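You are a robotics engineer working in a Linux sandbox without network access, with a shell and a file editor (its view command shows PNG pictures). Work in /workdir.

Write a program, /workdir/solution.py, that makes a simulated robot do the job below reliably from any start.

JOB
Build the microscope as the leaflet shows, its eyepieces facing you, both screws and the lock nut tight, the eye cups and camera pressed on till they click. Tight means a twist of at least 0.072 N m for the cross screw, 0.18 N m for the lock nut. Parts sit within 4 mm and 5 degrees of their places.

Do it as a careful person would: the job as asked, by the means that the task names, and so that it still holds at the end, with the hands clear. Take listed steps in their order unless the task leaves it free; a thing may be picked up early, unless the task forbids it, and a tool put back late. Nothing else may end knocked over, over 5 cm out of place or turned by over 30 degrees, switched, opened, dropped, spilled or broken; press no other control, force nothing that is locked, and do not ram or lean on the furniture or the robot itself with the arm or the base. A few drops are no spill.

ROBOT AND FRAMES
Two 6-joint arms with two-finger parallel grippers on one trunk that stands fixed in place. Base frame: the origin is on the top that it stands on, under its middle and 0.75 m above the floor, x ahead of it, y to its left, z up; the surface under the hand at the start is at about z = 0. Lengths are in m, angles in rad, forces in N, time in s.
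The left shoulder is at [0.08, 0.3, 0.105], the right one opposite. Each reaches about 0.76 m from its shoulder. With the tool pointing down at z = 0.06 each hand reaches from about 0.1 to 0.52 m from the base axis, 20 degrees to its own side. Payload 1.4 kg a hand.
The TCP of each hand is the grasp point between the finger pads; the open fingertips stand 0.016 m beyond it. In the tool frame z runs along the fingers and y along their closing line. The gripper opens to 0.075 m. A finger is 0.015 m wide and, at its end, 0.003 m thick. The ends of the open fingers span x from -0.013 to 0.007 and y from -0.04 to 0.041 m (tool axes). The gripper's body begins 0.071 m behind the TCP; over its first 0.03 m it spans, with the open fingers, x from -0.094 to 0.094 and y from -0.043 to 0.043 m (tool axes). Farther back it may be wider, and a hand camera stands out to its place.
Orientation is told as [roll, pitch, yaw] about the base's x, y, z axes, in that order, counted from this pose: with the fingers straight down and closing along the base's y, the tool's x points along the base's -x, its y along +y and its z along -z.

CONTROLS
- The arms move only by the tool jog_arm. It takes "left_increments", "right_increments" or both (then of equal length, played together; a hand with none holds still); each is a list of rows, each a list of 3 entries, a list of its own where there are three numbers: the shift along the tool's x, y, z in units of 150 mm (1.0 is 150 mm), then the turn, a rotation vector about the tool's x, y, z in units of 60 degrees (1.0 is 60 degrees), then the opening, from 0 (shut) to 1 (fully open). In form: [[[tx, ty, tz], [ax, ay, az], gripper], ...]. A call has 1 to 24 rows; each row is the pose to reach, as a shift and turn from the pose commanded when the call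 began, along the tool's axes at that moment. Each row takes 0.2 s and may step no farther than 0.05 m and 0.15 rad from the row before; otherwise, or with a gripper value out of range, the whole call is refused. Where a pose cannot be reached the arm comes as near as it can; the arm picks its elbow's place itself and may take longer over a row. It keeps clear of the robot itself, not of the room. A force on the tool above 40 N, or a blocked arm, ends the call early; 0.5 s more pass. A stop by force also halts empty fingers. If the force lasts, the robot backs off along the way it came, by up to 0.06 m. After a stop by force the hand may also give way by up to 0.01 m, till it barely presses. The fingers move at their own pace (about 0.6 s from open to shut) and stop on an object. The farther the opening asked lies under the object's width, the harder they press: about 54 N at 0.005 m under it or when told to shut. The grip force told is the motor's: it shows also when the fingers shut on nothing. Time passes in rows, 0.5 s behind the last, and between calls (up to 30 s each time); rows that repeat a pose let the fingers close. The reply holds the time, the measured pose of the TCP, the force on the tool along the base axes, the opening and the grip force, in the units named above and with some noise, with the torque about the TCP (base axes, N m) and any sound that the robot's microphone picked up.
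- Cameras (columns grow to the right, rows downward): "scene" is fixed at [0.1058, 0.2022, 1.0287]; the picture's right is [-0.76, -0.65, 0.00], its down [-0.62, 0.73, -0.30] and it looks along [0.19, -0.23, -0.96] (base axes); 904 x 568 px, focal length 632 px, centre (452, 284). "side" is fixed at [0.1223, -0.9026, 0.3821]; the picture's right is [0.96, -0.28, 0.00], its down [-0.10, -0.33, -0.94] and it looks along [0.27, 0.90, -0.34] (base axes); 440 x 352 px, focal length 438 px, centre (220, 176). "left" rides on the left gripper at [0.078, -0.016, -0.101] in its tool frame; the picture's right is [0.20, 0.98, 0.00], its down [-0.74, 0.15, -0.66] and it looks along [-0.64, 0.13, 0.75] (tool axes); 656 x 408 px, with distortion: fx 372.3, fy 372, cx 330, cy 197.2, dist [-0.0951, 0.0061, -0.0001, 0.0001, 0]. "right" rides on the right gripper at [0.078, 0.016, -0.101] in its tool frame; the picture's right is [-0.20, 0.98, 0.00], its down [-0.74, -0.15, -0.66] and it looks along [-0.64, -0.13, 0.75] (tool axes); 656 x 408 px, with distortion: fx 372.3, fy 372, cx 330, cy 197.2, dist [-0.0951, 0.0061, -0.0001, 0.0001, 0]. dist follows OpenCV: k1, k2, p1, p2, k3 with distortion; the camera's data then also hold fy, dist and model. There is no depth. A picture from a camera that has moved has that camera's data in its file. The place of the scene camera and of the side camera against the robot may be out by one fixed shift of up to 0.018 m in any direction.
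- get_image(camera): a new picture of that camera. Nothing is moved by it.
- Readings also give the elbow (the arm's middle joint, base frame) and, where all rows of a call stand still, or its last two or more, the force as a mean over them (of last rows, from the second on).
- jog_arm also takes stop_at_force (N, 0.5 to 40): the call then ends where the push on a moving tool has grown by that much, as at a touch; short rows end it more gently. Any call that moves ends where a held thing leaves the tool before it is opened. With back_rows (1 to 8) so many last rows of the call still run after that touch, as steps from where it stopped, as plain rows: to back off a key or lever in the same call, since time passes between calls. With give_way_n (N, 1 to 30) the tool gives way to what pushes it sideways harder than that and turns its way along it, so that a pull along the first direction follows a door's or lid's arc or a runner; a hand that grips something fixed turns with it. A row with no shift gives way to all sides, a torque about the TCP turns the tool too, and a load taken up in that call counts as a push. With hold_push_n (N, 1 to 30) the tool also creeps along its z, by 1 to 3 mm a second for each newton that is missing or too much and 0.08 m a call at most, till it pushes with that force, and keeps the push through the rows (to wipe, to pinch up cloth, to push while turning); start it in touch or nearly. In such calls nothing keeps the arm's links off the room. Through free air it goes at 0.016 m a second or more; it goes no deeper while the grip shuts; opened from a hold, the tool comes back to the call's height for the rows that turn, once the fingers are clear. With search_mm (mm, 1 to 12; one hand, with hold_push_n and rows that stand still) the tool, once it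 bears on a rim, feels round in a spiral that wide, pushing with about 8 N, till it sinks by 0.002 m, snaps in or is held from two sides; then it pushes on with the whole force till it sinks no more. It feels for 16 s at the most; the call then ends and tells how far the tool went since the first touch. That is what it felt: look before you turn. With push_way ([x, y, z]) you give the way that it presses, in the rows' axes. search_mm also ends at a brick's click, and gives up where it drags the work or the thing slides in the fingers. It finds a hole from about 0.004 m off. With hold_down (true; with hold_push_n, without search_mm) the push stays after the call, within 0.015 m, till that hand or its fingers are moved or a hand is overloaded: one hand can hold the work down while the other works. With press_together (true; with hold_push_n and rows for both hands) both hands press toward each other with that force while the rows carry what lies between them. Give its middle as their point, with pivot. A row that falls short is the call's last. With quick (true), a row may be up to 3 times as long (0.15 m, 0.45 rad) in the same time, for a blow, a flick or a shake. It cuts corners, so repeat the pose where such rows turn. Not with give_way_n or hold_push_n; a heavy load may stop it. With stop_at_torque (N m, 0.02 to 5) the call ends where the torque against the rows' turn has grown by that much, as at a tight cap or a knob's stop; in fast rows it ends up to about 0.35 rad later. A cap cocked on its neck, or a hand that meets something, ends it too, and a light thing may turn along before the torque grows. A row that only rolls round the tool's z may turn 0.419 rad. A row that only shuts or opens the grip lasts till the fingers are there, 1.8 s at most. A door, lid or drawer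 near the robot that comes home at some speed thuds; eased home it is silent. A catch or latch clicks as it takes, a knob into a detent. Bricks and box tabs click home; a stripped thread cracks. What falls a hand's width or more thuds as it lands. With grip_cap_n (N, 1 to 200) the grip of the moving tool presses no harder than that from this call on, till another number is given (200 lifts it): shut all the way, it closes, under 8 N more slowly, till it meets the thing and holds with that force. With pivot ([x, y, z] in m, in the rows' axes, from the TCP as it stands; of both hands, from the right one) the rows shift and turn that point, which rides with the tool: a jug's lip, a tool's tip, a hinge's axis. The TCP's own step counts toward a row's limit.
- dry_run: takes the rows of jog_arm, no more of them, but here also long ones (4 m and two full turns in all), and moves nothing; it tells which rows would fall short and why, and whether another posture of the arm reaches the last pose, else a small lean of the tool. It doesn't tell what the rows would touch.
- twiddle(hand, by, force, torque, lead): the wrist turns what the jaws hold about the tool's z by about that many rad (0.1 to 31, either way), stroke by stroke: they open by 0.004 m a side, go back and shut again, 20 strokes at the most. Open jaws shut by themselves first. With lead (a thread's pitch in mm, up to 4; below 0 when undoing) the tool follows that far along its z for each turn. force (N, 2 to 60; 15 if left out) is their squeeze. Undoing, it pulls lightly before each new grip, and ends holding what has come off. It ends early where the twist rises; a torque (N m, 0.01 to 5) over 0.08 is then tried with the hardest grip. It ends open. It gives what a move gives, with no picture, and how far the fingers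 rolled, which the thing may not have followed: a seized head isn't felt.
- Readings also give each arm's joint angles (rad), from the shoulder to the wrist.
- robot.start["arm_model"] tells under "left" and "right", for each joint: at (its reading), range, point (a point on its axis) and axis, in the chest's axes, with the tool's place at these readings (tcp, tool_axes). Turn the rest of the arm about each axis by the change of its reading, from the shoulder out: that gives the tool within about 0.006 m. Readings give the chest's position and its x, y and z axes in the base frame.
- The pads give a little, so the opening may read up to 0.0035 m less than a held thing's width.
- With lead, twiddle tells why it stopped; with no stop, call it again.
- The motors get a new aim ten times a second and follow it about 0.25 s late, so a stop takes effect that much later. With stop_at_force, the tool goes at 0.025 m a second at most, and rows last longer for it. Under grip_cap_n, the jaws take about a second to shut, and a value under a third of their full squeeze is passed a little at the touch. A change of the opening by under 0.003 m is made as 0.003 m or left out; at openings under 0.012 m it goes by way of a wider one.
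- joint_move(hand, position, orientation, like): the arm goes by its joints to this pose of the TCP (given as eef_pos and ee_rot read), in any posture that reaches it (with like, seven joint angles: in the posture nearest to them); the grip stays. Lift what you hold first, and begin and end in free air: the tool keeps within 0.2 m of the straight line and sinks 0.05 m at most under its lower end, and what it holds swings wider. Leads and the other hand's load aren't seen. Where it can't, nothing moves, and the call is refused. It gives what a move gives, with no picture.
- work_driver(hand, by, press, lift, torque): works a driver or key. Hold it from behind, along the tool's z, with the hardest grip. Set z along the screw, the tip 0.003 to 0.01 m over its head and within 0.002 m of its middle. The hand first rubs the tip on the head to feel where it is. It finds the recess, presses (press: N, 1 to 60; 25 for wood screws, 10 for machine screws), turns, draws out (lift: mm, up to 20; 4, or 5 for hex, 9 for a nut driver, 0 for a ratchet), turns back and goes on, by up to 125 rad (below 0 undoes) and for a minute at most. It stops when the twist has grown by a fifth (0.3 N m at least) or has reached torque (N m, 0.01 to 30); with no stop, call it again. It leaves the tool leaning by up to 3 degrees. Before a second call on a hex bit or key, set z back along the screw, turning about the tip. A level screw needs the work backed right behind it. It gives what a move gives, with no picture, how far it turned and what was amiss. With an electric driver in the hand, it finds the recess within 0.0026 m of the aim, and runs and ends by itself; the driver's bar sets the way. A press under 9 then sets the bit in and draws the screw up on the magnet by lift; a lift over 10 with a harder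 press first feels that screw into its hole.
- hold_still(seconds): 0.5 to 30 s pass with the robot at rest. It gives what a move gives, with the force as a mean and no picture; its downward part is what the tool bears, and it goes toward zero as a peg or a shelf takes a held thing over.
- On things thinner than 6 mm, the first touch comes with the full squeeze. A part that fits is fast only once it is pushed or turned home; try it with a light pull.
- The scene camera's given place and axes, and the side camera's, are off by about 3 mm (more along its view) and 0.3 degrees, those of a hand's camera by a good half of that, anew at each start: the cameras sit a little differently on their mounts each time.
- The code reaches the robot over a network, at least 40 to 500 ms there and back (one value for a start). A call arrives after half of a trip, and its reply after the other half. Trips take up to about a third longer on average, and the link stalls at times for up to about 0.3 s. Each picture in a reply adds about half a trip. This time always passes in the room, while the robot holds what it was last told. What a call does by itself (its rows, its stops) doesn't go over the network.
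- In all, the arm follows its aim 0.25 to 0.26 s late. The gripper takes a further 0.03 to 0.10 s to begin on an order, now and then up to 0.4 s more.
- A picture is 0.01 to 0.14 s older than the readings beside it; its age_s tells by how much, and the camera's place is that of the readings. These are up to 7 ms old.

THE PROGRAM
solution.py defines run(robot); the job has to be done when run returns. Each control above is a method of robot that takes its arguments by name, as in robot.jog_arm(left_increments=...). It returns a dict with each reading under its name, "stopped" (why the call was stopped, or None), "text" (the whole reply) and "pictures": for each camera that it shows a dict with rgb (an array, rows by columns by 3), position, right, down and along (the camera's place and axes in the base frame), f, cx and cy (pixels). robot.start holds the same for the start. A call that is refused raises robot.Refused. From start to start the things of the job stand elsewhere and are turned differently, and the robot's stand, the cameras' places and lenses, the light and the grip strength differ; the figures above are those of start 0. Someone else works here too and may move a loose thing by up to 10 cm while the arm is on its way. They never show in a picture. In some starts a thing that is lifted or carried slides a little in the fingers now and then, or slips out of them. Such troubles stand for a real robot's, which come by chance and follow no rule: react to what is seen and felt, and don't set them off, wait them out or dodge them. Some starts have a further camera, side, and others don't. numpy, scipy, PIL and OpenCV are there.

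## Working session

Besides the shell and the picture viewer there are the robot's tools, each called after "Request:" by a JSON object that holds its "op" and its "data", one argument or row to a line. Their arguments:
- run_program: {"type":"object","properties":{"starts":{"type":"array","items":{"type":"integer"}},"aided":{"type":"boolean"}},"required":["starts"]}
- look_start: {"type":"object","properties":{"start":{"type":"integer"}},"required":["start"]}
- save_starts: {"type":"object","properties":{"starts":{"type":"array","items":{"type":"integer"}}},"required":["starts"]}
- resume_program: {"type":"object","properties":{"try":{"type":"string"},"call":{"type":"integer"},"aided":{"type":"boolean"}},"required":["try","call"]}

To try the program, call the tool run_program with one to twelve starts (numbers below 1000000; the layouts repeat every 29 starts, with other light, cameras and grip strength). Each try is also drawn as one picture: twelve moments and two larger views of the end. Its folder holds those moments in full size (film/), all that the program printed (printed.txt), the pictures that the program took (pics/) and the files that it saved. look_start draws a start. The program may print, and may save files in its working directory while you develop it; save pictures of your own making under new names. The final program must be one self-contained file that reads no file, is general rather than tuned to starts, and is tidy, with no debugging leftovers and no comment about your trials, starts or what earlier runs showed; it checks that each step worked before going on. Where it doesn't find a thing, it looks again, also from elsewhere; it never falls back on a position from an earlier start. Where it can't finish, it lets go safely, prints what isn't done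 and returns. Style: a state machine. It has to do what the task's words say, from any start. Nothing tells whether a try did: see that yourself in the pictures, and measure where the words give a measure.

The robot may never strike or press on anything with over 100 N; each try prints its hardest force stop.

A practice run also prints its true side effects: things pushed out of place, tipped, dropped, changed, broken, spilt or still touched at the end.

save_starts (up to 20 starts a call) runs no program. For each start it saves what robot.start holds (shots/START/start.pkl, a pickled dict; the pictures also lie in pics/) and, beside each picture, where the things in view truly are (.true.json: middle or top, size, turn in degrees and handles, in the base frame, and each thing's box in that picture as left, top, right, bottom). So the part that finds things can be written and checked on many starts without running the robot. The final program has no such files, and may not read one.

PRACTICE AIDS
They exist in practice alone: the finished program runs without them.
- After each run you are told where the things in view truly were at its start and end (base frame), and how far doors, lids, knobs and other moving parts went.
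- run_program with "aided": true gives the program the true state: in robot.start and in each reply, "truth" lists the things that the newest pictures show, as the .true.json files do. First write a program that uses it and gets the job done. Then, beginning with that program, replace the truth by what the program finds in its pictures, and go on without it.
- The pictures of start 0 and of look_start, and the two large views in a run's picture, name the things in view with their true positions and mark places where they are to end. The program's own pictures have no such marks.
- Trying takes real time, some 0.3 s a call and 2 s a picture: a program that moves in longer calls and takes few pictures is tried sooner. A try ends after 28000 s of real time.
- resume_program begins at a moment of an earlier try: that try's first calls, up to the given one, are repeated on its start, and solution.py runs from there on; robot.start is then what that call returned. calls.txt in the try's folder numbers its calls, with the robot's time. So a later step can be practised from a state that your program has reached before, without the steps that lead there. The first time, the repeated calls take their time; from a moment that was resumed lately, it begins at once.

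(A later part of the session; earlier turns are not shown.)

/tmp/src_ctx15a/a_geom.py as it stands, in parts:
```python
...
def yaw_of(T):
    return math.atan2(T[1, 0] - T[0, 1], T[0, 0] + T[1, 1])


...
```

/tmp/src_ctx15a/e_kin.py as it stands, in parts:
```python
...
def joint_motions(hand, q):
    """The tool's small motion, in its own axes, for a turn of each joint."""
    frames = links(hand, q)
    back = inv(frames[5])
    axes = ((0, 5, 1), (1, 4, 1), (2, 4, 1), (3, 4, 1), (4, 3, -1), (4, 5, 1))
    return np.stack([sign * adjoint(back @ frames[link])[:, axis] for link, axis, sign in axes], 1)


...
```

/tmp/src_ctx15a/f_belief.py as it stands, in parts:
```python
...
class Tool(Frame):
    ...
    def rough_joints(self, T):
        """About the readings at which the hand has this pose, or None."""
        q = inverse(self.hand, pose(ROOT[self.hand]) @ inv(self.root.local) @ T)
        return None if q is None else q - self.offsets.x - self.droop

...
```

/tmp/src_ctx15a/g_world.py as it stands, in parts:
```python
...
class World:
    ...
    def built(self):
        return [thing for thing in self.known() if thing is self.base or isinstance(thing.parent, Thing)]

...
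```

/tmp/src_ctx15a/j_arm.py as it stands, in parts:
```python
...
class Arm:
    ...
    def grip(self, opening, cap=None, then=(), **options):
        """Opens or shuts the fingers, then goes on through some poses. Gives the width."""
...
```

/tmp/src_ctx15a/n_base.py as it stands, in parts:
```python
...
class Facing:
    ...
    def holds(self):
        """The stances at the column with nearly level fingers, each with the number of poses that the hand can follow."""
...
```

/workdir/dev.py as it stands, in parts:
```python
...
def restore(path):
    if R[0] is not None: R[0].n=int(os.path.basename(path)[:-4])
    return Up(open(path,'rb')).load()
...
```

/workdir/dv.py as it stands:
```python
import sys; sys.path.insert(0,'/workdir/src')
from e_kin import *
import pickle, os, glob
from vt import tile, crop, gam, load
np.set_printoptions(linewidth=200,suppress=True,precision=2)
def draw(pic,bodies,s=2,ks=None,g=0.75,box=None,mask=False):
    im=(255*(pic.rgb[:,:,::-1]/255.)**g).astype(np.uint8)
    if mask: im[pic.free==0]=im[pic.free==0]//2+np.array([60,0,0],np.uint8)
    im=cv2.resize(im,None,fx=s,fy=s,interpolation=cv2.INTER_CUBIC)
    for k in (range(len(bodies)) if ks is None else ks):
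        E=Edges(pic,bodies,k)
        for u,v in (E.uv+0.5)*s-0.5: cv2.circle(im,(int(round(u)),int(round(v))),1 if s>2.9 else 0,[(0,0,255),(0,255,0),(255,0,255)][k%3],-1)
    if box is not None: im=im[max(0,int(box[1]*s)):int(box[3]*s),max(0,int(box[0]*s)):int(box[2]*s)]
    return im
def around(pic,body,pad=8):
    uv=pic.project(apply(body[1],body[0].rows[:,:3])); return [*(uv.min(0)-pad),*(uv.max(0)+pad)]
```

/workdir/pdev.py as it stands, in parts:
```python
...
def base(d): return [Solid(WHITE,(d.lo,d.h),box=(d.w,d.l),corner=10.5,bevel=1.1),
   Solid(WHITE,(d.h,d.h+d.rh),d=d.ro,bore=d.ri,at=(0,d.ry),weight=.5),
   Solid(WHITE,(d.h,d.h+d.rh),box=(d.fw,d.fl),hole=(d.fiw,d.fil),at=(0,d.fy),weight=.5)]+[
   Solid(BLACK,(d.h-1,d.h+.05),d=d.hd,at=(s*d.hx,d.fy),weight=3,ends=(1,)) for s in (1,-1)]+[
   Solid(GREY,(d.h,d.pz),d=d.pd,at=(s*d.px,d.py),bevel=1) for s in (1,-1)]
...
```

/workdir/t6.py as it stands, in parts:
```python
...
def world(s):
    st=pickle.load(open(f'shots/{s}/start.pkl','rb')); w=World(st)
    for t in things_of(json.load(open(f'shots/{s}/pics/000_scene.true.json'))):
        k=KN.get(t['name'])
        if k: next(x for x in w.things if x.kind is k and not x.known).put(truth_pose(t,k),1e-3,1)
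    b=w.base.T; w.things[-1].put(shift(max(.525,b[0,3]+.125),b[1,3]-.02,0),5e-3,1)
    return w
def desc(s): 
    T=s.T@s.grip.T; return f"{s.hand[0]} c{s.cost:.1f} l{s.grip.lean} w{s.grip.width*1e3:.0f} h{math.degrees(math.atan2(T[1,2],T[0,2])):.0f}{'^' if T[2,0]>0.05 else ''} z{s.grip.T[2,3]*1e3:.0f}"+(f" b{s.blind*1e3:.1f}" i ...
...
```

```bash
cd /workdir; grep -H "base turned" runs/0[0-6]*/log.txt runs/07[0-7]*/log.txt | cut -c1-170; cat fixes.py; cat rs.sh; grep -n "def desc" -A6 t6.py; cat > /tmp/a.py <<'E'
from dev import *
job=restore('runs/078_start65/ck/404.pkl')
f=Facing(job.hands,job.built['column'])
st=f.stance
print(st.hand,job.world.base.T[:3,3],job.built['column'].T[:3,3])
held=job.built['column'].local@st.grip.T
for T in f.poses[::3]:
    q=job.world.tools[st.hand].rough_joints(T@held); print(T[:2,3].round(3),round(yaw_of(T)/DEG),(q/DEG).round(), np.linalg.svd(joint_motions(st.hand,q))[1][-1].round(3))
hs=sorted(f.holds(),key=lambda h:-h[1])
seen=set()
for s,n in hs:
    k=(s.hand,n)
    if k not in seen: seen.add(k); print(desc(s),n)
E
PYTHONPATH=. python3 /tmp/a.py
```

```text
runs/055_start23/log.txt:56 base turned 0.0186 [-0.7 -0.7 0.4] [0.12 0.03 0.12] [3.2 -113.2 -0.9|-0.6 -1.1 -172.8]
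runs/055_start23/log.txt:70 base turned 0.0033 [-1.3 -1.1 -0.6] [0.13 -0.05 0.15] [1.7 -106.5 -0.8|-2.0 -4.6 -173.0]
runs/055_start23/log.txt:86 base turned 0.0036 [1.3 -0.1 1.3] [0.15 -0.01 0.66] [5.8 -107.6 -1.4|-0.7 -2.6 -171.7]
runs/055_start23/log.txt:101 base turned 0.0033 [1.3 0.1 1.1] [0.19 0.01 -0.01] [9.0 -105.6 -1.4|-3.1 -5.0 -172.8]
runs/055_start23/log.txt:115 base turned 0.0033 [-0.2 0.4 -0.3] [0.1 -0.11 0.14] [6.1 -107.1 -1.7|-0.4 -2.0 -172.8]
runs/055_start23/log.txt:132 base turned 0.0033 [2.9 1.2 0.4] [0.22 0.02 0.07] [5.6 -109.3 -0.7|-1.5 -4.2 -172.9]
runs/055_start23/log.txt:148 base turned 0.0033 [0.7 -0.1 -0.8] [0.08 -0.06 0.21] [-0.0 -107.5 -1.7|-1.7 -2.6 -172.8]
runs/055_start23/log.txt:166 base turned 0.0033 [-0.4 -0.3 0.7] [0.15 -0.07 0.16] [3.6 -107.4 -1.7|-1.7 -2.6 -173.2]
runs/055_start23/log.txt:182 base turned 0.0033 [0.5 -0.8 1.6] [0.17 -0.03 0.13] [5.6 -105.9 -1.4|-3.1 -3.6 -173.0]
runs/055_start23/log.txt:195 base turned 0.0033 [-6.4 -5.4 -1.1] [0.24 -0.05 0.08] [8.3 -106.3 -1.8|-3.4 -2.4 -173.1]
runs/055_start23/log.txt:211 base turned 0.0033 [-0.2 1 1.6] [0.21 -0.05 0.07] [11.8 -108.2 -1.2|-4.5 -4.8 -172.4]
runs/055_start23/log.txt:227 base turned 0.0279 [1.5 2 -2.4] [0.07 0.03 0.06] [9.1 -96.6 -3.0|-3.2 -4.0 -173.3]
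runs/055_start23/log.txt:241 base turned 0.0033 [-0.6 -0.2 2.3] [0.17 -0.02 0.11] [7.5 -110.1 -1.0|-3.1 -3.8 -172.3]
runs/055_start23/log.txt:259 base turned 0.0033 [-0.7 -0.1 2.3] [0.17 -0.04 0.27] [10.0 -110.5 -0.9|-2.8 -3.5 -172.5]
runs/055_start23/log.txt:273 base turned 0.018 [-3 -2.3 -1.9] [-0.01 -0.03 -0.01] [11.5 -101.9 -3.1|-3.0 -2.4 -173.0]
runs/055_start23/log.txt:287 base turned 0.0033 [-1.6 -0.4 1.9] [0.03 -0.06 0.28] [7.4 -112.3 -0.6|-3.7 -3.3 -172.0]
runs/055_start23/log.txt:302 base turned 0.0033 [-0.8 -0.9 1.5] [0.09 -0.02 0.2] [9.2 -112.6 -0.8|-4.0 -2.3 -172.1]
runs/055_start23/log.txt:317 base turned 0.0033 [1.2 1.5 0.8] [0.24 -0.05 0.03] [10.7 -95.0 -1.0|-3.2 -5.8 -173.1]
runs/055_start23/log.txt:334 base turned 0.0033 [1.8 0.3 0.1] [0.19 -0.04 -0.01] [7.4 -95.2 -2.2|-2.8 -5.2 -172.8]
runs/055_start23/log.txt:350 base turned 0.0033 [-2.3 -4.1 0] [0.19 0.04 0.01] [10.9 -95.4 -1.7|-2.2 -5.4 -173.2]
runs/055_start23/log.txt:363 base turned 0.0033 [-3.5 -4.5 -0.1] [0.08 -0.1 -0.02] [3.1 -94.7 -1.6|0.9 -1.9 -173.1]
runs/055_start23/log.txt:381 base turned 0.0033 [0.3 0 0.2] [0.22 0.01 -0.04] [6.4 -96.1 -1.1|-4.6 -5.9 -172.7]
runs/055_start23/log.txt:394 base turned 0.0033 [-4.3 -4 0.5] [0.09 -0.1 -0.03] [8.4 -95.3 -2.0|-2.2 -3.5 -172.9]
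runs/055_start23/log.txt:407 base turned 0.0033 [-4.8 -2.4 -0.6] [0.12 -0.09 -0.14] [10.8 -95.3 -0.3|-3.1 -5.4 -172.5]
runs/055_start7/log.txt:69 base turned 0.0095 [4.2 -2.5 1.3] [-0.09 0.07 0.78] [33.8 -34.2 -1.7|1.0 0.0 -64.5]
runs/055_start7/log.txt:84 base turned 0.0116 [-3.9 -1.4 0.8] [0.02 0 0.84] [32.8 -32.9 -1.2|0.8 -0.9 -57.3]
runs/055_start7/log.txt:99 base turned 0.0126 [3.2 -1.2 3.6] [0.02 0.02 0.92] [34.0 -29.5 -1.8|0.4 -1.6 -55.2]
runs/055_start7/log.txt:114 base turned 0.0105 [3.3 -2.5 2.2] [0 0.02 0.83] [34.5 -32.9 -1.0|1.2 -0.9 -59.8]
runs/055_start7/log.txt:129 base turned 0.0116 [-0.3 -0.7 0.4] [0.06 0.01 0.86] [32.2 -31.1 -0.8|1.2 -0.9 -57.0]
runs/055_start7/log.txt:145 base turned 0.0129 [2.5 -0.8 2.5] [0.04 -0.01 0.91] [32.5 -27.2 -1.4|0.5 -0.9 -53.2]
runs/055_start7/log.txt:163 base turned 0.0082 [5.5 -2.2 0.1] [-0.08 0.18 0.74] [35.1 -34.6 -2.0|0.2 -1.4 -66.6]
runs/055_start7/log.txt:179 base turned 0.0071 [-0.5 -2.5 3.2] [-0.09 0.1 0.73] [35.4 -35.6 -1.5|-0.2 -1.8 -70.3]
runs/055_start7/log.txt:194 base turned 0.0112 [4.3 -2.7 3.7] [0.05 0.02 0.83] [33.3 -33.0 -1.5|0.9 -1.3 -57.7]
runs/055_start7/log.txt:209 base turned 0.0105 [2.7 -2.5 4.1] [-0.02 0.01 0.79] [35.7 -31.5 -1.6|0.3 -2.0 -59.9]
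runs/055_start7/log.txt:224 base turned 0.0116 [5.5 -1.6 2.5] [0.04 0 0.84] [34.4 -30.6 -1.3|1.1 -1.0 -56.4]
runs/055_start7/log.txt:240 base turned 0.0109 [-6.8 -3 -0.1] [0.12 -0.15 0.89] [36.0 -30.1 -1.0|0.6 -1.8 -57.6]
runs/057_start23/log.txt:411 base turned 0.024 [8.6 5.9 -15.1] [0.03 0.21 1.01] [-5.9 4.7 -6.4|-1.6 1.0 -0.0]
runs/057_start23/log.txt:435 base turned 0.0207 [3.1 -4.2 -17.7] [-0.07 0 1.09] [-7.6 15.1 -7.4|-5.6 2.0 -1.4]
runs/068_start18/log.txt:458 base turned 0.0214 [-5.7 -3.4 -16.1] [0.09 -0.14 1.07] [-2.3 -0.0 -6.2|-1.2 1.7 -2.2]
from dev import *
def old(x,rob):
    H,built,st=x; J=Job.__new__(Job); J.hands,J.world,J.built,J.troubles,J.errands=H,H.world,built,0,0
    built['column'].reset(H.world.base,STEPS[3].seat.copy(),loosely(COLUMN.shape,.1*MM,.05))
    J.errand=Errand.__new__(Errand); J.errand.thing=st; J.state=J.turn
    st.reset(H.world.base,STEPS[4].seat@mm(0,0,5),loosely(SCREW.shape,.2*MM,.05))
    return J
def again(J,rob):
    J.state,J.troubles,J.errands,J.robot=J.plan,0,0,rob; J.__dict__.setdefault('tries',collections.Counter()); J.__dict__.setdefault('undone',[])
def head1(J,rob):
    again(J,rob); w=J.world
    h=next(t for t in w.things if t.kind is HEAD); h.local=h.local@mm(0,-6.5,0)
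    J.built['zoom barrel'].local=STEPS[11].seat.copy()
def truthlog(rob):
    l0=Hands.look
    def look(H,*a,**k):
        v=l0(H,*a,**k); s=[f"{t['name']} {t['centre']} {t['yaw']} {t['tilt']}" for t in rob.truth or [] if any(x in t['name'] for x in('cup','camera','head')) and t['centre'][2]>0.2]
        if s: note('   T',s)
        return v
    Hands.look=look
def head2(J,rob):
    head1(J,rob); truthlog(rob)
def cam1(J,rob):
    again(J,rob); truthlog(rob); J.tries.clear(); J.state=J.press
def cupx(J,rob):
    again(J,rob); H,w=J.hands,J.world
    def st():
        cups=[t for t in w.movable() if t.kind is CUP]
        for k in range(16):
            cup=cups[k//8%2]; P=Planner(w,cup); gs=[g for g in P.grips if g.lean==10]
            opts=[s for g in gs for o in P.reaches('right',cup.T,g,UP*HOVER)[:12] for s in [P.stance('right',cup.T,g,UP*HOVER,[o])] if s]
            s=opts[w.rng.integers(len(opts))]
            try: arm=H.reach_for(cup,s)
            except Trouble as e: note('X',e); continue
            r=lambda: '%.1f/%.1f'%(arm.tool.width*1e3,arm.reply['right_grip_force'])
            a=[r()]; m=k%4
            if m==0: arm.grip(31.3*MM,200)
            if m==1: arm.grip(0.0,4)
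            if m==2: arm.grip(0.0,8)
            if m==3: arm.grip(29*MM,200)
            a.append(r()); arm.play([arm.aim]*3); a.append(r())
            T=arm.tool.T; H.clasp(arm,cup,s.grip); arm.holding=0
            arm.glide([pose(UP*HOVER)@T],5*MM); a.append(r())
            v=H.look('right'); tr=[t['centre'] for t in rob.truth if 'cup' in t['name'] and norm(np.array(t['centre'][:2])-cup.T[:2,3])<.03]
            note('CUP',m,desc(s),'%.0f'%(s.opening*1e3),*a,v.quality.get(cup),tr)
            arm.glide([T],4*MM); H.release(arm,s,None); arm.grip(s.opening,200); cup.put(shift(*cup.T[:2,3],0),1.5*MM,.1); H.withdraw(arm,s)
        for m in (31.3,29,25):
            arm.grip(FULL); arm.grip(m*MM); a=[r()]; arm.play([arm.aim]*3); note('EMPTY',m,a,r())
    J.state=st
def dropper(kinds):
  def fix(J,rob):
    again(J,rob); H,w=J.hands,J.world; rng=np.random.default_rng(int(os.getcwd().split('start')[-1]))
    def tru(k): return [(t['centre'],t['yaw'],t.get('tilt')) for t in rob.truth or [] if KN.get(t['name']) is k]
    def st():
        for k,lean in kinds:
          try:
            t=min((t for t in w.movable() if t.kind is k),key=lambda t:norm(t.T[:3,3]-EASY_PLACE)); P=Planner(w,t)
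            picks=[s for s in P.all_picks]; sp=P.spots((t.T[:3,3]+EASY_PLACE)/2)
            if not picks: note('DROP nopick',k.name); continue
            s=picks[0]; H.pick(t,s); arm=H.arms[s.hand]; space=Space(w,s.hand,w.obstacles(t))
            for i in range(3000):
                T=k.laid(ry(lean*DEG*rng.uniform(.8,1.1))@rz(rng.uniform(0,6.3)),sp[rng.integers(min(len(sp),5))],rng.uniform(0,6.3)); T=shift(0,0,rng.uniform(.03,.07)-k.lowest(T))@T
                q=arm.tool.rough_joints(T@inv(t.local))
                if joint_room(q)>.1 and min(space.gaps(q,FULL,apply(t.local,k.skin)))>.012: break
            else: note('DROP noq',k.name); H.put(s); continue
            arm.travel(q); note('DROP',k.name,t.T[:3,3],t.T[2,:3]); t.attach(None); arm.tool.load=0.; arm.grip(FULL); arm.play([arm.aim]*4)
            H.forget(t); H.find([t],t.T[:2,3]); note('FOUND',k.name,t.known,apply(t.T,k.shape.centre),t.T[2,:3],t.worth,tru(k))
            for i in range(6):
              try:
                if not t.known: break
                if i and t.T[2,2]>.99 and H.finds_in_place(t) and t.T[2,2]>.99: note('UPRIGHT',k.name,apply(t.T,k.shape.centre),tru(k)); break
                if not i: H.finds_in_place(t); note('CHECKED',k.name,t.known,t.T[2,:3],tru(k))
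                if t.T[2,2]>.99: continue
                J.errand=e=rescue(w,t)
                if not e: note('NOWAY'); break
                note('errand',e.thing.kind.name,desc(e.pick),desc(e.goal),e.goal.T[2,:3])
                J.take()==J.set_down and J.set_down()
              except Trouble as x:
                note('TROUBLE',x); J.trouble=x; J.recover()
          except Trouble as x: note('TROUBLE2',x); J.trouble=x; J.recover()
        H.park_both(); J.state=None
    J.state=st
  return fix
dropA=dropper([(EYEPIECE,80),(NUT,100),(TUBE,80),(CAMERA,90),(SHORT,90),(CUP,60)])
dropB=dropper([(BARREL,70),(COLUMN,50),(HEAD,70),(FOCUS,60),(LONG,70),(NUT,120)])
def stg(J,rob):
    again(J,rob); J.tries.clear(); d0=Hands.draw_in
    def d(H,t,s):
        tr=lambda:[x['centre'] for x in rob.truth or [] if 'cup' in x['name']]
        note('HOOK',t.T[:3,3],tr()); d0(H,t,s); note('HOOKED',t.T[:3,3],tr())
    Hands.draw_in=d
#!/bin/sh
# rs.sh TRY CALL UPTO [fixname]: write a solution.py that resumes the job (TRY - = fresh)
if [ "$1" = - ]; then R=None; else R="('$1',$2)"; fi
printf "import sys; sys.path.insert(0,'/workdir')\nfrom fixes import *\ndef run(robot): go(robot,$R,$3,${4:-None})\n" > /workdir/solution.py
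19:def desc(s): 
20-    T=s.T@s.grip.T; return f"{s.hand[0]} c{s.cost:.1f} l{s.grip.lean} w{s.grip.width*1e3:.0f} h{math.degrees(math.atan2(T[1,2],T[0,2])):.0f}{'^' if T[2,0]>0.05 else ''} z{s.grip.T[2,3]*1e3:.0f}"+(f" b{s.blind*1e3:.1f}" if hasattr(s,'blind') else '')
21-if __name__=='__main__':
22-  for s in map(int,sys.argv[1:]):
23-    w=world(s); b=w.base.T
24-    if abs(yaw_of(b)/DEG+90)>30: w.base.put(shift(*b[:3,3])@rz(-90*DEG),1e-3,1)
25-    print('start',s,w.base.T[:2,3],yaw_of(w.base.T)/DEG)Traceback (most recent call last):
  File "/tmp/a.py", line 1, in <module>
    from dev import *
  File "/workdir/dev.py", line 6, in <module>
    top=importlib.import_module(MODS[-1]); globals().update({k:v for k,v in vars(top).items() if not k.startswith('__')})
    return _bootstrap._gcd_import(name[level:], package, level)
           ~~~~~~~~~~~~~~~~~~~~~~^^^^^^^^^^^^^^^^^^^^^^^^^^^^^^
  File "/workdir/src/o_job.py", line 1, in <module>
    from n_base import *
  File "/workdir/src/n_base.py", line 1, in <module>
    from m_turn import *
  File "/workdir/src/m_turn.py", line 1, in <module>
    from l_fit import *
  File "/workdir/src/l_fit.py", line 1, in <module>
    from k_hands import *
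  File "/workdir/src/k_hands.py", line 1, in <module>
    from j_arm import *
  File "/workdir/src/j_arm.py", line 1, in <module>
    from i_plan import *
  File "/workdir/src/i_plan.py", line 1, in <module>
    from h_space import *
  File "/workdir/src/h_space.py", line 1, in <module>
    from h_find import *
  File "/workdir/src/h_find.py", line 1, in <module>
    from g_world import *
  File "/workdir/src/g_world.py", line 1, in <module>
    from f_belief import *
  File "/workdir/src/f_belief.py", line 1, in <module>
    from e_kin import *
  File "/workdir/src/e_kin.py", line 1, in <module>
    from d_picture import *
  File "/workdir/src/d_picture.py", line 1, in <module>
    from c_parts import *
  File "/workdir/src/c_parts.py", line 1, in <module>
    from b_shape import *
  File "/workdir/src/b_shape.py", line 1, in <module>
    from a_geom import *
  File "/workdir/src/a_geom.py", line 8, in <module>
    import cv2
ModuleNotFoundError: No module named 'cv2'
```

```bash
cd /workdir; cp /tmp/a.py t95.py; python3 t95.py
```

```text
facing 3.083 24 24 l c1.0 l72 w20 h-1 z81
left [ 0.4  -0.29 -0.  ] [ 0.4  -0.23  0.02]
[ 0.4  -0.29] -1 [-70.  61.  41.  32.  62. -40.] 0.045
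[ 0.37 -0.29] -1 [-73.  58.  44.  34.  64. -44.] 0.05
[ 0.37 -0.29] -14 [-70.  47.  69.   4.  51. -25.] 0.093
[ 0.37 -0.29] -28 [-66.  43.  79.  -9.  36. -14.] 0.109
[ 0.37 -0.29] -41 [-62.  42.  82. -14.  20.  -7.] 0.115
[ 0.37 -0.29] -54 [-57.  43.  80. -15.   3.  -2.] 0.112
[ 0.37 -0.29] -68 [-54.  47.  72. -11. -13.   4.] 0.101
[ 0.37 -0.29] -81 [-51.  54.  59.  -3. -28.  10.] 0.079
l c1.0 l72 w20 h-1 z81 24
r c0.7 l57 w20 h-1 z82 19
r c0.7 l45 w24 h89^ z85 11
r c0.7 l57 w24 h89^ z84 10
l c0.8 l72 w24 h-91 z81 9
l c0.8 l64 w24 h-91 z82 8
l c0.8 l57 w24 h-91 z82 7
r c0.8 l64 w20 h-1 z82 3
r c0.8 l57 w24 h89 z82 0
```

```bash
cd /workdir; cat src/h_space.py src/i_plan.py
```

```text
from h_find import *
# ---------------------------------------------------------------------------------------------
# Keeping clear of things, and paths round them.

FAR, AMPLE, ROOMY = 0.03, 0.024, 0.014
OPEN_HAND = {hand: hand_balls(hand, 75 * MM) for hand in HANDS}
PARK = {"right": np.array([-1.2, -0.3, 1.6, 1.0, 0, 0]), "left": np.array([1.2, -0.3, 1.6, 1.0, 0, 0])}


class Space:
    """What one arm has to keep clear of: the table up to a floor, these (shape, pose) pairs and the other arm.

    The robot keeps clear of itself in any case, so the room that it asks for may be reckoned with some lenience."""

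    def __init__(self, world, hand, bodies, parked=False, floor=0.0, lenience=0.0):
        self.tool, other = world.tools[hand], world.tools[OTHER[hand]]
        self.table, self.floor, self.rng, self.lenience = world.table, floor, world.rng, lenience
        frames = other.frames(PARK[other.hand] if parked else other.q)
        self.other = np.vstack([arm_balls(frames), [*apply(frames[5], (-0.02, 0, -0.07)), 0.11]])
        self.bodies = [(shape, inv(T)) for shape, T in [*bodies, *ROBOT]]
        self.centres = np.array([apply(inv(back), shape.centre) for shape, back in self.bodies])
        self.radii = np.array([shape.radius for shape, _ in self.bodies])

    def distances(self, balls, count=None):
        """How far each ball is from the first count bodies, up to FAR."""
        P, r = balls[:, :3], balls[:, 3]
        d = np.minimum(self.table.distances(P) - r, FAR)
        middle = (P.min(0) + P.max(0)) / 2
        reach = (np.linalg.norm(P - middle, axis=1) + r).max() + FAR
        for k in np.flatnonzero((np.linalg.norm(self.centres - middle, axis=1) < self.radii + reach)[:count]):
            shape, back = self.bodies[k]
            outside = np.maximum(np.abs(apply(back, P) - shape.centre) - (shape.high - shape.centre), 0)
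            j = np.flatnonzero(np.sqrt((outside * outside).sum(1)) - r < d)
            if len(j):
                d[j] = np.minimum(d[j], shape.distance(apply(back, P[j])) - r[j])
        for *centre, radius in self.other[np.linalg.norm(self.other[:, :3] - middle, axis=1) < self.other[:, 3] + reach]:
            d = np.minimum(d, np.linalg.norm(P - centre, axis=1) - r - radius - 0.01)
        return d

    def from_feet(self, q, place):
        """The robot keeps its hand out of a zone round each arm's foot. It goes by its readings and reckons with open fingers."""
        foot = ROOT["left" if place[1] > 0 else "right"] * (1, 1, 0)
        if norm(place - foot) > 0.32:
            return FAR
        balls = moved(forward(self.tool.hand, q), OPEN_HAND[self.tool.hand])
        return (FOOT_ZONE.distance(balls[:, :3] - foot) - balls[:, 3]).min()

    def gaps(self, q, opening, load=None, T=None):
        """The clearance of the fingers with their load, that of the rest of the arm, and the height over the floor."""
        frames = self.tool.frames(q)
        balls = hand_balls(self.tool.hand, opening)
        if load is not None:
            balls = np.vstack([np.c_[load, np.zeros(len(load))], balls])
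        T = frames[5] if T is None else T
        balls = moved(T, balls)
        d, n = self.distances(balls), len(PALM[self.tool.hand])
        arm = arm_balls(frames)
        hand = moved(frames[5], PALM[self.tool.hand][-7:])
        own = np.linalg.norm(hand[:, None, :3] - arm[:8, :3], axis=2) - hand[:, 3:] - arm[:8, 3] + 0.01
        stretch = frames[0][:3, 0] @ (frames[4][:3, 3] - frames[0][:3, 3]) - 0.04
        pole = (np.hypot(arm[2:, 0], arm[2:, 1]) - arm[2:, 3]).min() - POLE.outer[0]
        robot = min(own.min(), pole + self.lenience, self.from_feet(q, T[:3, 3])) + self.lenience
        body = min(d[-n:].min(), self.distances(arm[2:], -len(ROBOT)).min(), stretch, robot)
        return d[:-n].min(), body, (balls[:, 2] - balls[:, 3]).min() - self.floor

    def retreat(self, q, opening, load):
        """Joint steps along the shortest straight way out of a tight place. The tool tilts where a joint is at its end."""
        T, gaps = forward(self.tool.hand, q), np.array(self.gaps(q, opening, load))
        low, high, found = np.minimum(q, JOINT_LOW + 0.05), np.maximum(q, JOINT_HIGH - 0.05), []
        for way in (-T[:3, 2], unit(UP - T[:3, 2]), UP, unit(-T[:3, 2] * (1, 1, 0))) if gaps[:2].min() < ROOMY else ():
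            steps = [q]
            while len(steps) < 15:
                p, X = steps[-1], pose(way * 0.012 * len(steps)) @ T
                for _ in range(3):
                    J, error = joint_motions(self.tool.hand, p), twist(inv(forward(self.tool.hand, p)) @ X)
                    scale = np.array([1, 1, 1, 0.05, 0.05, 0.05])
                    step = np.linalg.lstsq(J * scale[:, None], error * scale, rcond=None)[0]
                    J[:, (p + step < low) | (p + step > high)] = 0
                    p = p + np.linalg.lstsq(J * scale[:, None], error * scale, rcond=None)[0]
                now = np.array(self.gaps(p, opening, load))
                if (now < np.minimum(gaps - 1.5 * MM, ROOMY)).any() or np.abs(p - steps[-1]).max() > 0.15 or joint_room(p) < 0:
                    break
                steps.append(p)
                if now[:2].min() > ROOMY:
                    found.append(steps[1:])
                    break
        return min(found, key=len, default=[])

    def path(self, start, goal, opening, load=None):
        """Joint waypoints from start to goal, with ample room if that is to be had, or None."""
        for room, attempts in ((AMPLE, 40), (ROOMY, 600)):
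            direct = self.route(start, goal, opening, load, room, 0)
            if direct:
                return direct
            first, last = ([q] + self.retreat(q, opening, load) for q in (start, goal))
            middle = self.route(first[-1], last[-1], opening, load, room, attempts)
            if middle:
                return first[1:] + middle + last[-2::-1]
        return None

    def route(self, start, goal, opening, load, room, attempts):
        """Grows random trees from both ends till they meet. The room asked for grows with the distance from the ends."""
        ends = np.array([start, goal])
        tight = np.array([self.gaps(q, opening, load) for q in ends]) - 0.5 * MM

        def free(q):
            away = np.abs(ends - q).max(1, keepdims=True)
            return (self.gaps(q, opening, load) >= np.minimum(tight + 0.04 * away, room).min(0)).all()

        def joined(a, b):
            n = int(np.abs(b - a) @ (0.5, 0.5, 0.4, 0.25, 0.2, 0.13) / 0.012) + 1
            return all(free(a + (b - a) * (k + 1) / n) for k in sorted(range(n), key=lambda k: -((k + 1) & -(k + 1))))

        if joined(start, goal):
            return [goal]
        rng, trees = self.rng, ([(start, None)], [(goal, None)])
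        for attempt in range(attempts):
            side = attempt % 2
            here, there = (tree[rng.integers(len(tree))][0] for tree in (trees[side], trees[1 - side]))
            aim = here + (there - here) * rng.uniform(0, 0.7)
            aim = aim + rng.normal((0, -0.15, -0.1, -0.1, 0, 0), 0.08 + attempt / 400)
            aim, tips = np.clip(aim, JOINT_LOW + 0.08, JOINT_HIGH - 0.08), []
            for tree in (trees[side], trees[1 - side]):
                node = min(tree, key=lambda node: norm(node[0] - aim))
                if not joined(node[0], aim):
                    break
                tips.append((aim, node))
                tree.append(tips[-1])
            if len(tips) == 2:
                first, second = (chain(tip) for tip in tips[::1 - 2 * side])
                points = first[::-1] + second[1:]
                kept = [0]
                while kept[-1] < len(points) - 1:
                    i = kept[-1]
                    kept.append(next(j for j in range(len(points) - 1, i, -1) if j == i + 1 or joined(points[i], points[j])))
                return [points[i] for i in kept[1:]]
        return None


def chain(node):
    return [node[0]] + (chain(node[1]) if node[1] else [])
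from h_space import *
# ---------------------------------------------------------------------------------------------
# Choosing grips, and places on the table to change them.

STANDOFFS = (40 * MM, 55 * MM, 70 * MM)
BODY_GAP, JOINT_GAP = 4 * MM, 0.07
EASY_PLACE = np.array([0.35, -0.3, 0])
LOW_POINTS = np.array([(x * MM, y * MM, z * MM, 1) for x, z in ((7, 16), (-6, 16), (-94, -59), (90, -100)) for y in (3, -3)]).T


class Stance:
    """A hand at a part: the part's pose, the grip, the way and length by which the open hand comes and goes, and its poses."""

    def __init__(self, hand, T, grip, way, standoff, opening, poses, cost):
        self.hand, self.T, self.grip, self.way, self.standoff, self.opening, self.poses = hand, T, grip, way, standoff, opening, poses
        self.cost = cost + grip.cost + 0.15 * (hand == "left")

    def against(self, thing):
        """The same stance, taken as a grip on this thing in its present pose."""
        stance = copy.copy(self)
        stance.grip, stance.T = self.grip.shifted(inv(thing.T) @ self.T @ self.grip.T), thing.T
        return stance


def cheapest(options):
    return sorted(filter(None, options), key=lambda option: option.cost)


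def is_sound(kind, grip):
    """Whether nothing but the pads meets the part."""
    balls = moved(grip.T, hand_balls("right", grip.width + 2.5 * MM))
    d = kind.shape.distance(balls[:, :3]) - balls[:, 3] * (balls[:, 3] > 5 * MM)
    return d.min() > 0 and d[2 * len(FINGER):].min() > BODY_GAP


@functools.lru_cache(None)
def sound_grips(kind):
    return [grip for grip in kind.grips if is_sound(kind, grip)]


@functools.lru_cache(None)
def steep_grips(kind):
    """Further grips for a part that has fallen over: from any side, higher or lower, and with the ends of the fingers too."""
    grips = []
    for grip, rise in itertools.product(kind.grips, np.array([0, 2.5, -3, -10]) * MM):
        pad = apply(grip.T, grip.spot + (0, grip.width / 2, 0)) + UP * rise
        if not grip.lean and np.abs(grip.T[:2, 1]).max() > 0.99 and kind.shape.distance(pad[None])[0] < 0.6 * MM:
            for lean, way, depth in itertools.product((39, 45, 51, 70, 90, 110, 129, 135, 141), (1, -1), {grip.spot[2], 14 * MM}):
                spot = np.array([grip.spot[0], 0, depth])
                grips.append(grip.shifted(shift(0, 0, rise) @ grip.T @ pose(grip.spot) @ ry(way * lean * DEG) @ pose(-spot),
                                          spot=spot, lean=lean, cost=grip.cost + 0.1 + 60 * (depth - grip.spot[2]) + 20 * abs(rise)))
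    return [grip for grip in grips if is_sound(kind, grip)]


@functools.lru_cache(None)
def table_grips(kind, rest=0, fallen=False):
    """The sound grips in which the hand keeps off the table while the part lies on it in one of its rests."""
    def keeps_off(T, width):
        balls = moved(T, hand_balls("right", width + 7 * MM))
        heights = balls[:, 2] - balls[:, 3]
        return heights.min() > kind.gap and heights[2 * len(FINGER):].min() > BODY_GAP + 0.5 * MM
    return [grip for grip in sound_grips(kind) + (steep_grips(kind) if fallen else [])
            if any(keeps_off(kind.rests[rest] @ turn @ grip.T, grip.width) for turn in kind.turns)]


def skewed(grip):
    turns = [np.array([x, 0, z]) * DEG for x in (-12, -6, 0, 6, 12) for z in (-12, -6, 0, 6, 12) if 0 < math.hypot(x, z) < 14]
    return [grip.shifted(grip.T @ about(grip.spot, nudge(np.r_[0, 0, 0, turn])), squared=grip, cost=grip.cost + 3 * norm(turn)) for turn in turns]


@functools.lru_cache(None)
def tip_grips(kind):
    """Finely graded grips that hold a part near its top or its edge, with the very ends of the fingers, some of them askew."""
    grips = []
    for grip in sound_grips(kind):
        pad, axis = apply(grip.T, grip.spot + (0, grip.width / 2, 0)), grip.axis if kind.folds else np.eye(4)
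        along = np.cross(grip.T[:3, 1], UP) * 12 * MM
        rises = [0.0] + [z for z in (3 * MM, 6 * MM) if kind.shape.distance((pad + UP * (z + 3 * MM))[None])[0] < 1 * MM][-1:]
        if axis is None:
            moves = [pose(along * s) for s in (0, 1, -1) if not s or kind.shape.distance((pad + 1.3 * s * along)[None])[0] < 1 * MM]
        else:
            moves = [axis @ rz(angle * DEG) @ inv(axis) for angle in (-10, 0, 10)]
        for rise, move, lean, depth in itertools.product(rises, moves, (-3, 0, 3) if grip.lean < 30 else (-2, 0, 2), (13 * MM, 15.5 * MM)):
            spot = np.array([grip.spot[0], 0, max(depth, grip.spot[2])])
            grips.append(grip.shifted(shift(0, 0, rise) @ move @ grip.T @ pose(grip.spot) @ ry(lean * DEG) @ pose(-spot),
                                      spot=spot, cost=grip.cost + 100 * (depth - 13 * MM)))
            if not grip.squash and not lean and depth < 15 * MM and norm(move - np.eye(4)) < 1e-9:
                grips += skewed(grips[-1])
    return grips


class Planner:
    """Plans the handling of one thing, which is to be set down in one of its rests if at all.

    The things in ignored count as taken away, the bodies in added as standing there too."""

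    BODY_GAP, ARRIVAL_GAP, LENIENCE = BODY_GAP, 7 * MM, 0.0

    def __init__(self, world, thing, ignored=(), added=(), rest=0):
        self.world, self.thing, self.kind, self.rest = world, thing, thing.kind, rest
        self.others = [(t.shape, t.T) for t in world.known() if t is not thing and t not in ignored] + list(added)
        self.spaces = {hand: Space(world, hand, self.others, True, 0.0, self.LENIENCE) for hand in HANDS}
        self.grips = sound_grips(self.kind)

    def strain(self, hand, T):
        """What a tool pose costs the joints; infinite where they don't reach it."""
        q = self.world.tools[hand].rough_joints(T)
        room = joint_room(q)
        if room < JOINT_GAP or self.world.refuses(hand, q):
            return math.inf
        return 0.03 / room + 0.1 * abs(q[4]) + 0.05 * abs(q[5]) + 0.2 * max(1.1 - q[2], 0)

    def near(self, hand, T):
        return norm(apply(T, self.kind.shape.centre) - ROOT[hand]) < 0.76 + self.kind.shape.radius

    def crowding(self, hand, poses, opening, margin=-math.inf):
        """What the nearness of things costs along these tool poses; infinite where the hand meets one."""
        space, worst = self.spaces[hand], 0.0
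        for T in poses:
            q = space.tool.rough_joints(T)
            if joint_room(q) < JOINT_GAP - 0.03:
                return math.inf
            finger, body, _ = space.gaps(q, opening, T=T)
            if finger < max(self.kind.gap, margin) or body < max(self.BODY_GAP, margin):
                return math.inf
            worst = max(worst, 0.3 * MM / (finger - self.kind.gap + 0.8 * MM) + 3 * MM / body)
        return worst

    def allows(self, stance, poses):
        """Whether the open hand of a stance reaches these tool poses and has room there."""
        return all(self.strain(stance.hand, T) < math.inf for T in poses) and self.crowding(stance.hand, poses, stance.opening) < math.inf

    def reaches(self, hand, T, grip, rise):
< truncated lines 275-308 >
...g) if all(gap(X) > 1.5 * MM for X in poses[:-1]) else math.inf
                if cost == math.inf or self.crowding(hand, poses[-1:], opening, self.ARRIVAL_GAP) < math.inf:
                    return standoff, poses, cost
        return 0.0, [], math.inf

    def picks(self, hand, T, grips, most, rise=UP * HOVER):
        """Up to so many stances from which the part in pose T can be lifted, the best first."""
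        found = []
        reached = [(grip, self.reaches(hand, T, grip, rise)) for grip in grips if self.near(hand, T)]
        for grip, options in sorted((r for r in reached if r[1]), key=lambda r: r[0].cost + r[1][0][0] / 2):
            found += filter(None, [self.stance(hand, T, grip, rise, options)])
            if len(found) == most:
                break
        return cheapest(found)

    def all_picks(self):
        grips = table_grips(self.kind, self.rest, self.thing.fallen)
        return cheapest(s for hand in HANDS for s in self.picks(hand, self.thing.T, grips, 8, self.thing.rise))

    def in_place(self):
        """The stances at a part that is only to be turned or pressed where it sits."""
        return cheapest(s for hand in HANDS for s in self.picks(hand, self.thing.T, self.grips, 16, UP * MM))

    def blindness(self, stance, step):
        """How unsure the hand's camera leaves the end of a part that hangs over its seat."""
        T = stance.T @ shift(0, 0, step.depth - step.short + 4 * MM)
        tool, picture = T @ stance.grip.T, self.world.blank(stance.hand, stance.grip.width)
        back = inv(tool @ MOUNT[stance.hand])
        bodies = [(self.kind.shape, T)] + [(t.shape, t.T) for t in self.world.built()]
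        seen, firmness = [(shape, back @ X) for shape, X in bodies], np.zeros((2, 6, 6))
        for k, (shape, X) in enumerate(seen):
            if picture.may_show(apply(X, shape.centre), shape.radius):
                edges = Edges(picture, seen, k)
                J = edges.jacobian(picture, X) @ adjoint(inv(bodies[k][1]) @ T)
                firmness[min(k, 1)] += (J.T * edges.weight * edges.plain) @ J * 0.2
        A = adjoint(inv(T) @ tool)
        priors = [A @ spread(metres, degrees) @ A.T for metres, degrees in ((1 * MM, 2), (2 * MM, 0.5))]
        doubt = sum(np.linalg.inv(np.linalg.inv(P) + H) for P, H in zip(priors, firmness))
        return math.sqrt(doubt[0, 0] + doubt[1, 1])

    def fittings(self, hand, seat, step, grips):
        """The stances at which the part can be brought home to its seat, the best first."""
        rise = seat[:3, 2] * (step.depth - step.short + HOVER)
        found = list(filter(None, [self.stance(hand, seat @ shift(0, 0, step.short), grip, rise) for grip in grips if self.near(hand, seat)]))
        for stance in found:
            stance.blind = self.blindness(stance, step)
            sight = unit((stance.grip.T @ MOUNT[hand])[:3, 3] - UP * step.depth)
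            stance.cost += stance.blind / MM + 3 * max(0.4 - sight[2], 0)
        return cheapest(found)

    def spots(self, near):
        """Free places on the table, the nearest to a point and the roomiest first."""
        size = min(self.kind.shape.high[:2] - self.kind.shape.centre[:2])
        points = self.world.table.clear_points(size + 0.015)
        away = np.min([np.linalg.norm(points[:, :2] - root[:2], axis=1) for root in ROOT.values()], 0)
        points = points[(away > 0.17) & (away < 0.57)]
        balls = np.c_[points[:, :2], np.full(len(points), 0.08), np.zeros(len(points))]
        room = np.full(len(points), 0.09)
        for shape, T in self.others + ROBOT:
            for z in (0.004, 0.03):
                balls[:, 2] = z
                room = np.minimum(room, shape.distance(apply(inv(T), balls[:, :3])) + (0.0 if shape.high[2] > 0.03 else 0.01))
        order = np.argsort(np.linalg.norm(points[:, :2] - near[:2], axis=1) - 3 * room)
        spots = []
        for p in points[order[room[order] > size + 0.02]]:
            if all(norm(p - other) > 0.035 for other in spots):
                spots.append(p)
        return spots

    def rests(self, spot):
        """The poses in which the part can stand on a spot with room round it."""
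        rest = self.kind.rests[self.rest]
        poses = [self.kind.laid(rest, spot, k * math.pi / 6) for k in range(12 if rest[2, 2] < 0.9 else 12 // (self.kind.folds or 12))]
        return [T for T in poses if self.has_room(T, 0.012)]

    def has_room(self, T, gap):
        skin = np.c_[self.kind.skin, np.zeros(len(self.kind.skin))]
        return (self.spaces["right"].distances(moved(shift(0, 0, 0.02) @ T, skin)).min() > gap
                and min(shape.distance(apply(inv(X) @ T, self.kind.skin)).min() for shape, X in self.others) > gap)

    def transfer(self, picks, spots, grips=None):
        """An errand that sets the part down on a spot from where it can be taken in its turn, in one of each hand's given grips."""
        future = Planner(self.world, self.thing, added=self.world.coming(self.kind), rest=self.rest)
        grips = grips or dict.fromkeys(HANDS, table_grips(self.kind, 0, self.rest > 0))
        for spot in spots[:120] if picks else ():
            found = []
            for T in future.rests(spot):
                later = next((stance for hand in HANDS for stance in future.picks(hand, T, grips[hand], 1)), None)
                puts = ((pick, self.stance(pick.hand, T, pick.grip.held, UP * HOVER)) for pick in picks if later)
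                pick, put = next((pair for pair in puts if pair[1]), (None, None))
                if put:
                    found.append(Errand(self.thing, pick, put, False, later.cost))
            if found:
                return cheapest(found)[0]
        return None


class TightPlanner(Planner):
    """Plans for a thing that no ordinary grip gets at, with little room to spare."""

    BODY_GAP, ARRIVAL_GAP, LENIENCE = 1.5 * MM, 2 * MM, 5.5 * MM

    def all_picks(self):
        T, rise = self.thing.T, self.thing.rise
        options = [(self.crowding(hand, [P @ grip.T], grip.width + 7 * MM) + grip.cost + strain / 4, hand, grip, (strain, P))
                   for hand in HANDS if self.near(hand, T) for grip in tip_grips(self.kind) for strain, P in self.reaches(hand, T, grip, rise)]
        stances = (self.stance(hand, T, grip, rise, [option]) for cost, hand, grip, option in sorted(options, key=lambda option: option[0])
                   if cost < math.inf and is_sound(self.kind, grip.held))
        return cheapest(itertools.islice(filter(None, stances), 12))


class HookPlanner(Planner):
    """Plans for a ring that lies too far out for any grip: the shut fingertips bear on it and draw it toward the arm.

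    They go to its far edge if they can. Drawn by its near edge it may tumble, which brings it nearer too."""

    def all_picks(self):
        skin, middle = apply(self.thing.T, self.kind.skin), apply(self.thing.T, self.kind.shape.centre)
        top = skin[skin[:, 2] > skin[:, 2].max() - 2 * MM] - middle * (1, 1, 0)
        for far in (True, False) if self.kind is CUP else ():
            stances = []
            for hand, turn in itertools.product(HANDS, np.arange(-30, 31, 2.5)):
                heading = shift(*middle[:2], top[:, 2].max()) @ rz(math.atan2(*(middle - ROOT[hand])[1::-1]) + turn * DEG)
                tip = heading @ (shift((top @ heading[:3, 0]).max() + 2 * MM, 0, 0.5 * MM) if far else mm(-2, 0, -4))
                pull = max([-0.05 * (heading @ rz(veer * DEG))[:3, 0] for veer in (0, -25, 25)], key=self.gain)
                if all(self.has_room(pose(pull * s) @ self.thing.T, 3 * MM) for s in (0.5, 1.1)):
                    stances += [self.hook(hand, tip, lean, roll, pull) for lean in (52, 56, 60, 62) for roll in (90, -90, 75, -75)]
            if any(stances):
                return cheapest(stances)
        return []

    def hook(self, hand, tip, lean, roll, pull):
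        T, tool, way = self.thing.T, tip @ ry(-lean * DEG) @ DOWN @ rz(roll * DEG) @ pose(-FINGERTIP), unit(UP - 0.6 * tip[:3, 0])
        poses = [pose(pull * s + way * back) @ tool for s, back in ((0, 0.03), (0, 0), (0.25, 0), (0.5, 0), (1, 0), (1, 0.03))]
        cost = sum(self.strain(hand, X) for X in poses[:2])
        if cost < math.inf:
            cost += self.crowding(hand, poses, 0.0)
        return Stance(hand, T, self.grips[0].shifted(inv(T) @ tool, width=0.0, pull=pull), way, 0.03, 0.0, poses, cost) if cost < math.inf else None

    def gain(self, pull):
        """How near to an arm and how far from the other things a pull brings the ring."""
        place = self.thing.T[:3, 3] + pull + UP * 0.02
        room = min(shape.distance(apply(inv(T), place[None]))[0] for shape, T in self.others)
        return min(room, 0.07) - min(norm(place - root) for root in ROOT.values())

    def transfer(self, picks, spots, grips=None):
        return next((Errand(self.thing, pick, pick, False) for pick in picks), None)


class Errand:
    """A thing to pick up, and the stance in which it is fitted or else set down."""

    def __init__(self, thing, pick, goal, fits, cost=0.0):
        self.thing, self.pick, self.goal, self.fits, self.cost = thing, pick, goal, fits, pick.cost + goal.cost + cost


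class Fetching:
    """Chooses the next errand for a step: the fitting itself, a change of grip, or clearing something away."""

    def __init__(self, world, step, carrier):
        self.world, self.step, self.seat = world, step, carrier.T @ step.seat
        self.loose = world.movable()
        self.planners = [Planner(world, thing) for thing in self.loose if thing.kind is step.kind]

    def fittings(self, planner):
        return cheapest(s for hand in HANDS for s in planner.fittings(hand, self.seat, self.step, table_grips(planner.kind)))

    def direct(self, planner, fittings):
        goals = {(s.hand, s.grip): s for s in fittings}
        return cheapest(Errand(planner.thing, pick, goals[hand, pick.grip], True) for hand in HANDS
                        for pick in planner.picks(hand, planner.thing.T, [s.grip for s in fittings if s.hand == hand], 6, planner.thing.rise))

    def regrip(self, planner, onward):
        spots = planner.spots((planner.thing.T[:3, 3] + self.world.base.T[:3, 3]) / 2)
        return cheapest([planner.transfer(planner.all_picks, spots, {hand: [s.grip for s in onward if s.hand == hand] for hand in HANDS})])

    def errand(self, choosy):
        """A choosy search changes the grip where that gives a clearly better fitting."""
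        fittings = [self.fittings(planner) for planner in self.planners]
        if not any(fittings):
            return clearing(self.world, self.fittings(Planner(self.world, self.planners[0].thing, self.loose)))
        for slack in (0.6, math.inf) if choosy else (math.inf,):
            for way in (self.direct, self.regrip):
                found = cheapest(errand for planner, options in zip(self.planners, fittings) if options
                                 for errand in way(planner, [s for s in options if s.cost < options[0].cost + slack]))
                if found:
                    return found[0]
        return next(filter(None, (rescue(self.world, planner.thing) for planner in self.planners)), None)


def stays_in_reach(world, thing):
    """Whether a hand will still get at a thing when the microscope has been built up to it."""
    planner = Planner(world, thing, world.movable(), world.coming(thing.kind))
    return any(planner.picks(hand, thing.T, planner.grips, 1) for hand in HANDS)


def rescue(world, thing):
    """An errand that brings a thing from an awkward place to an easier one, or that makes room for doing so.

    The best place is one where the right hand can take it from straight above. What can't be stood up at once is first laid on its side."""
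    upright = {"right": [grip for grip in sound_grips(thing.kind) if (thing.kind.rests[0] @ grip.T)[2, 2] < -0.98], "left": []}
    sides = [(Planner, k) for k, rest in enumerate(thing.rests) if k and abs(rest[2, 2]) < 0.9]
    for method, rest in [(Planner, 0), *sides, (TightPlanner, 0), (HookPlanner, 0)]:
        planner = method(world, thing, rest=rest)
        spots = [p for p in planner.spots((thing.T[:3, 3] + EASY_PLACE) / 2) if norm(p - thing.T[:3, 3]) > 0.05]
        errand = (not rest and planner.transfer(planner.all_picks, spots, upright) or planner.transfer(planner.all_picks, spots)
                  or clearing(world, method(world, thing, world.movable(), rest=rest).all_picks, [thing]))
        if errand:
            return errand
    return None


def turning_stance(world, thing, angle):
    """A stance from which a part can be turned in its seat: at the part itself, or at an eye cup on it."""
    riders = [t for t in world.built() if t.parent is thing]
    later = Planner(world, thing, riders)
    for handle in [t for t in riders if t.kind is CUP] + [thing]:
        for stance in Planner(world, handle).in_place():
            stance = stance.against(thing)
            poses = [thing.T @ rz(angle * s) @ inv(thing.T) @ X for s in (0.5, 1.1) for X in stance.poses[-4::3]]
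            if (handle is thing or abs(stance.grip.T[0, 1]) > 0.8) and later.allows(stance, poses):
                return stance
    return None


def clearing(world, stances, kept=(), depth=2):
    """An errand that takes a part out of the way of one of these stances."""
    options = []
    for stance in stances:
        tool = world.tools[stance.hand]
        balls = np.vstack([tool.balls(tool.rough_joints(T), stance.opening) for T in stance.poses])
        things = [t for t in world.movable() if t not in kept and touches(t, balls, BODY_GAP)]
        if things:
            options.append((len(things) + 0.5 * stance.cost, things, balls))
    for _, things, balls in sorted(options, key=lambda option: option[0])[:4]:
        errand = removal(world, things, balls, kept, depth)
        if errand:
            return errand
    return None


def touches(thing, balls, gap):
    return (thing.shape.distance(apply(inv(thing.T), balls[:, :3])) - balls[:, 3]).min() < gap


def removal(world, things, balls, kept=(), depth=2):
    """An errand that moves one of these things to where it is clear of the balls, or that makes room for doing so."""
    for thing in things:
        planner, size = Planner(world, thing), thing.shape.radius + 0.02
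        low = np.vstack([balls[balls[:, 2] - balls[:, 3] < thing.shape.high[2] + 0.02][::5], (*world.base.T[:3, 3], 0.15)])
        spots = [p for p in planner.spots(thing.T[:3, 3]) if (np.linalg.norm(low[:, :2] - p[:2], axis=1) - low[:, 3]).min() > size]
        errand = planner.transfer(planner.all_picks, spots)
        if errand:
            return errand
    for thing in things if depth else ():
        errand = clearing(world, Planner(world, thing, world.movable()).all_picks, [*kept, thing], depth - 1)
        if errand:
            return errand
    return None
```

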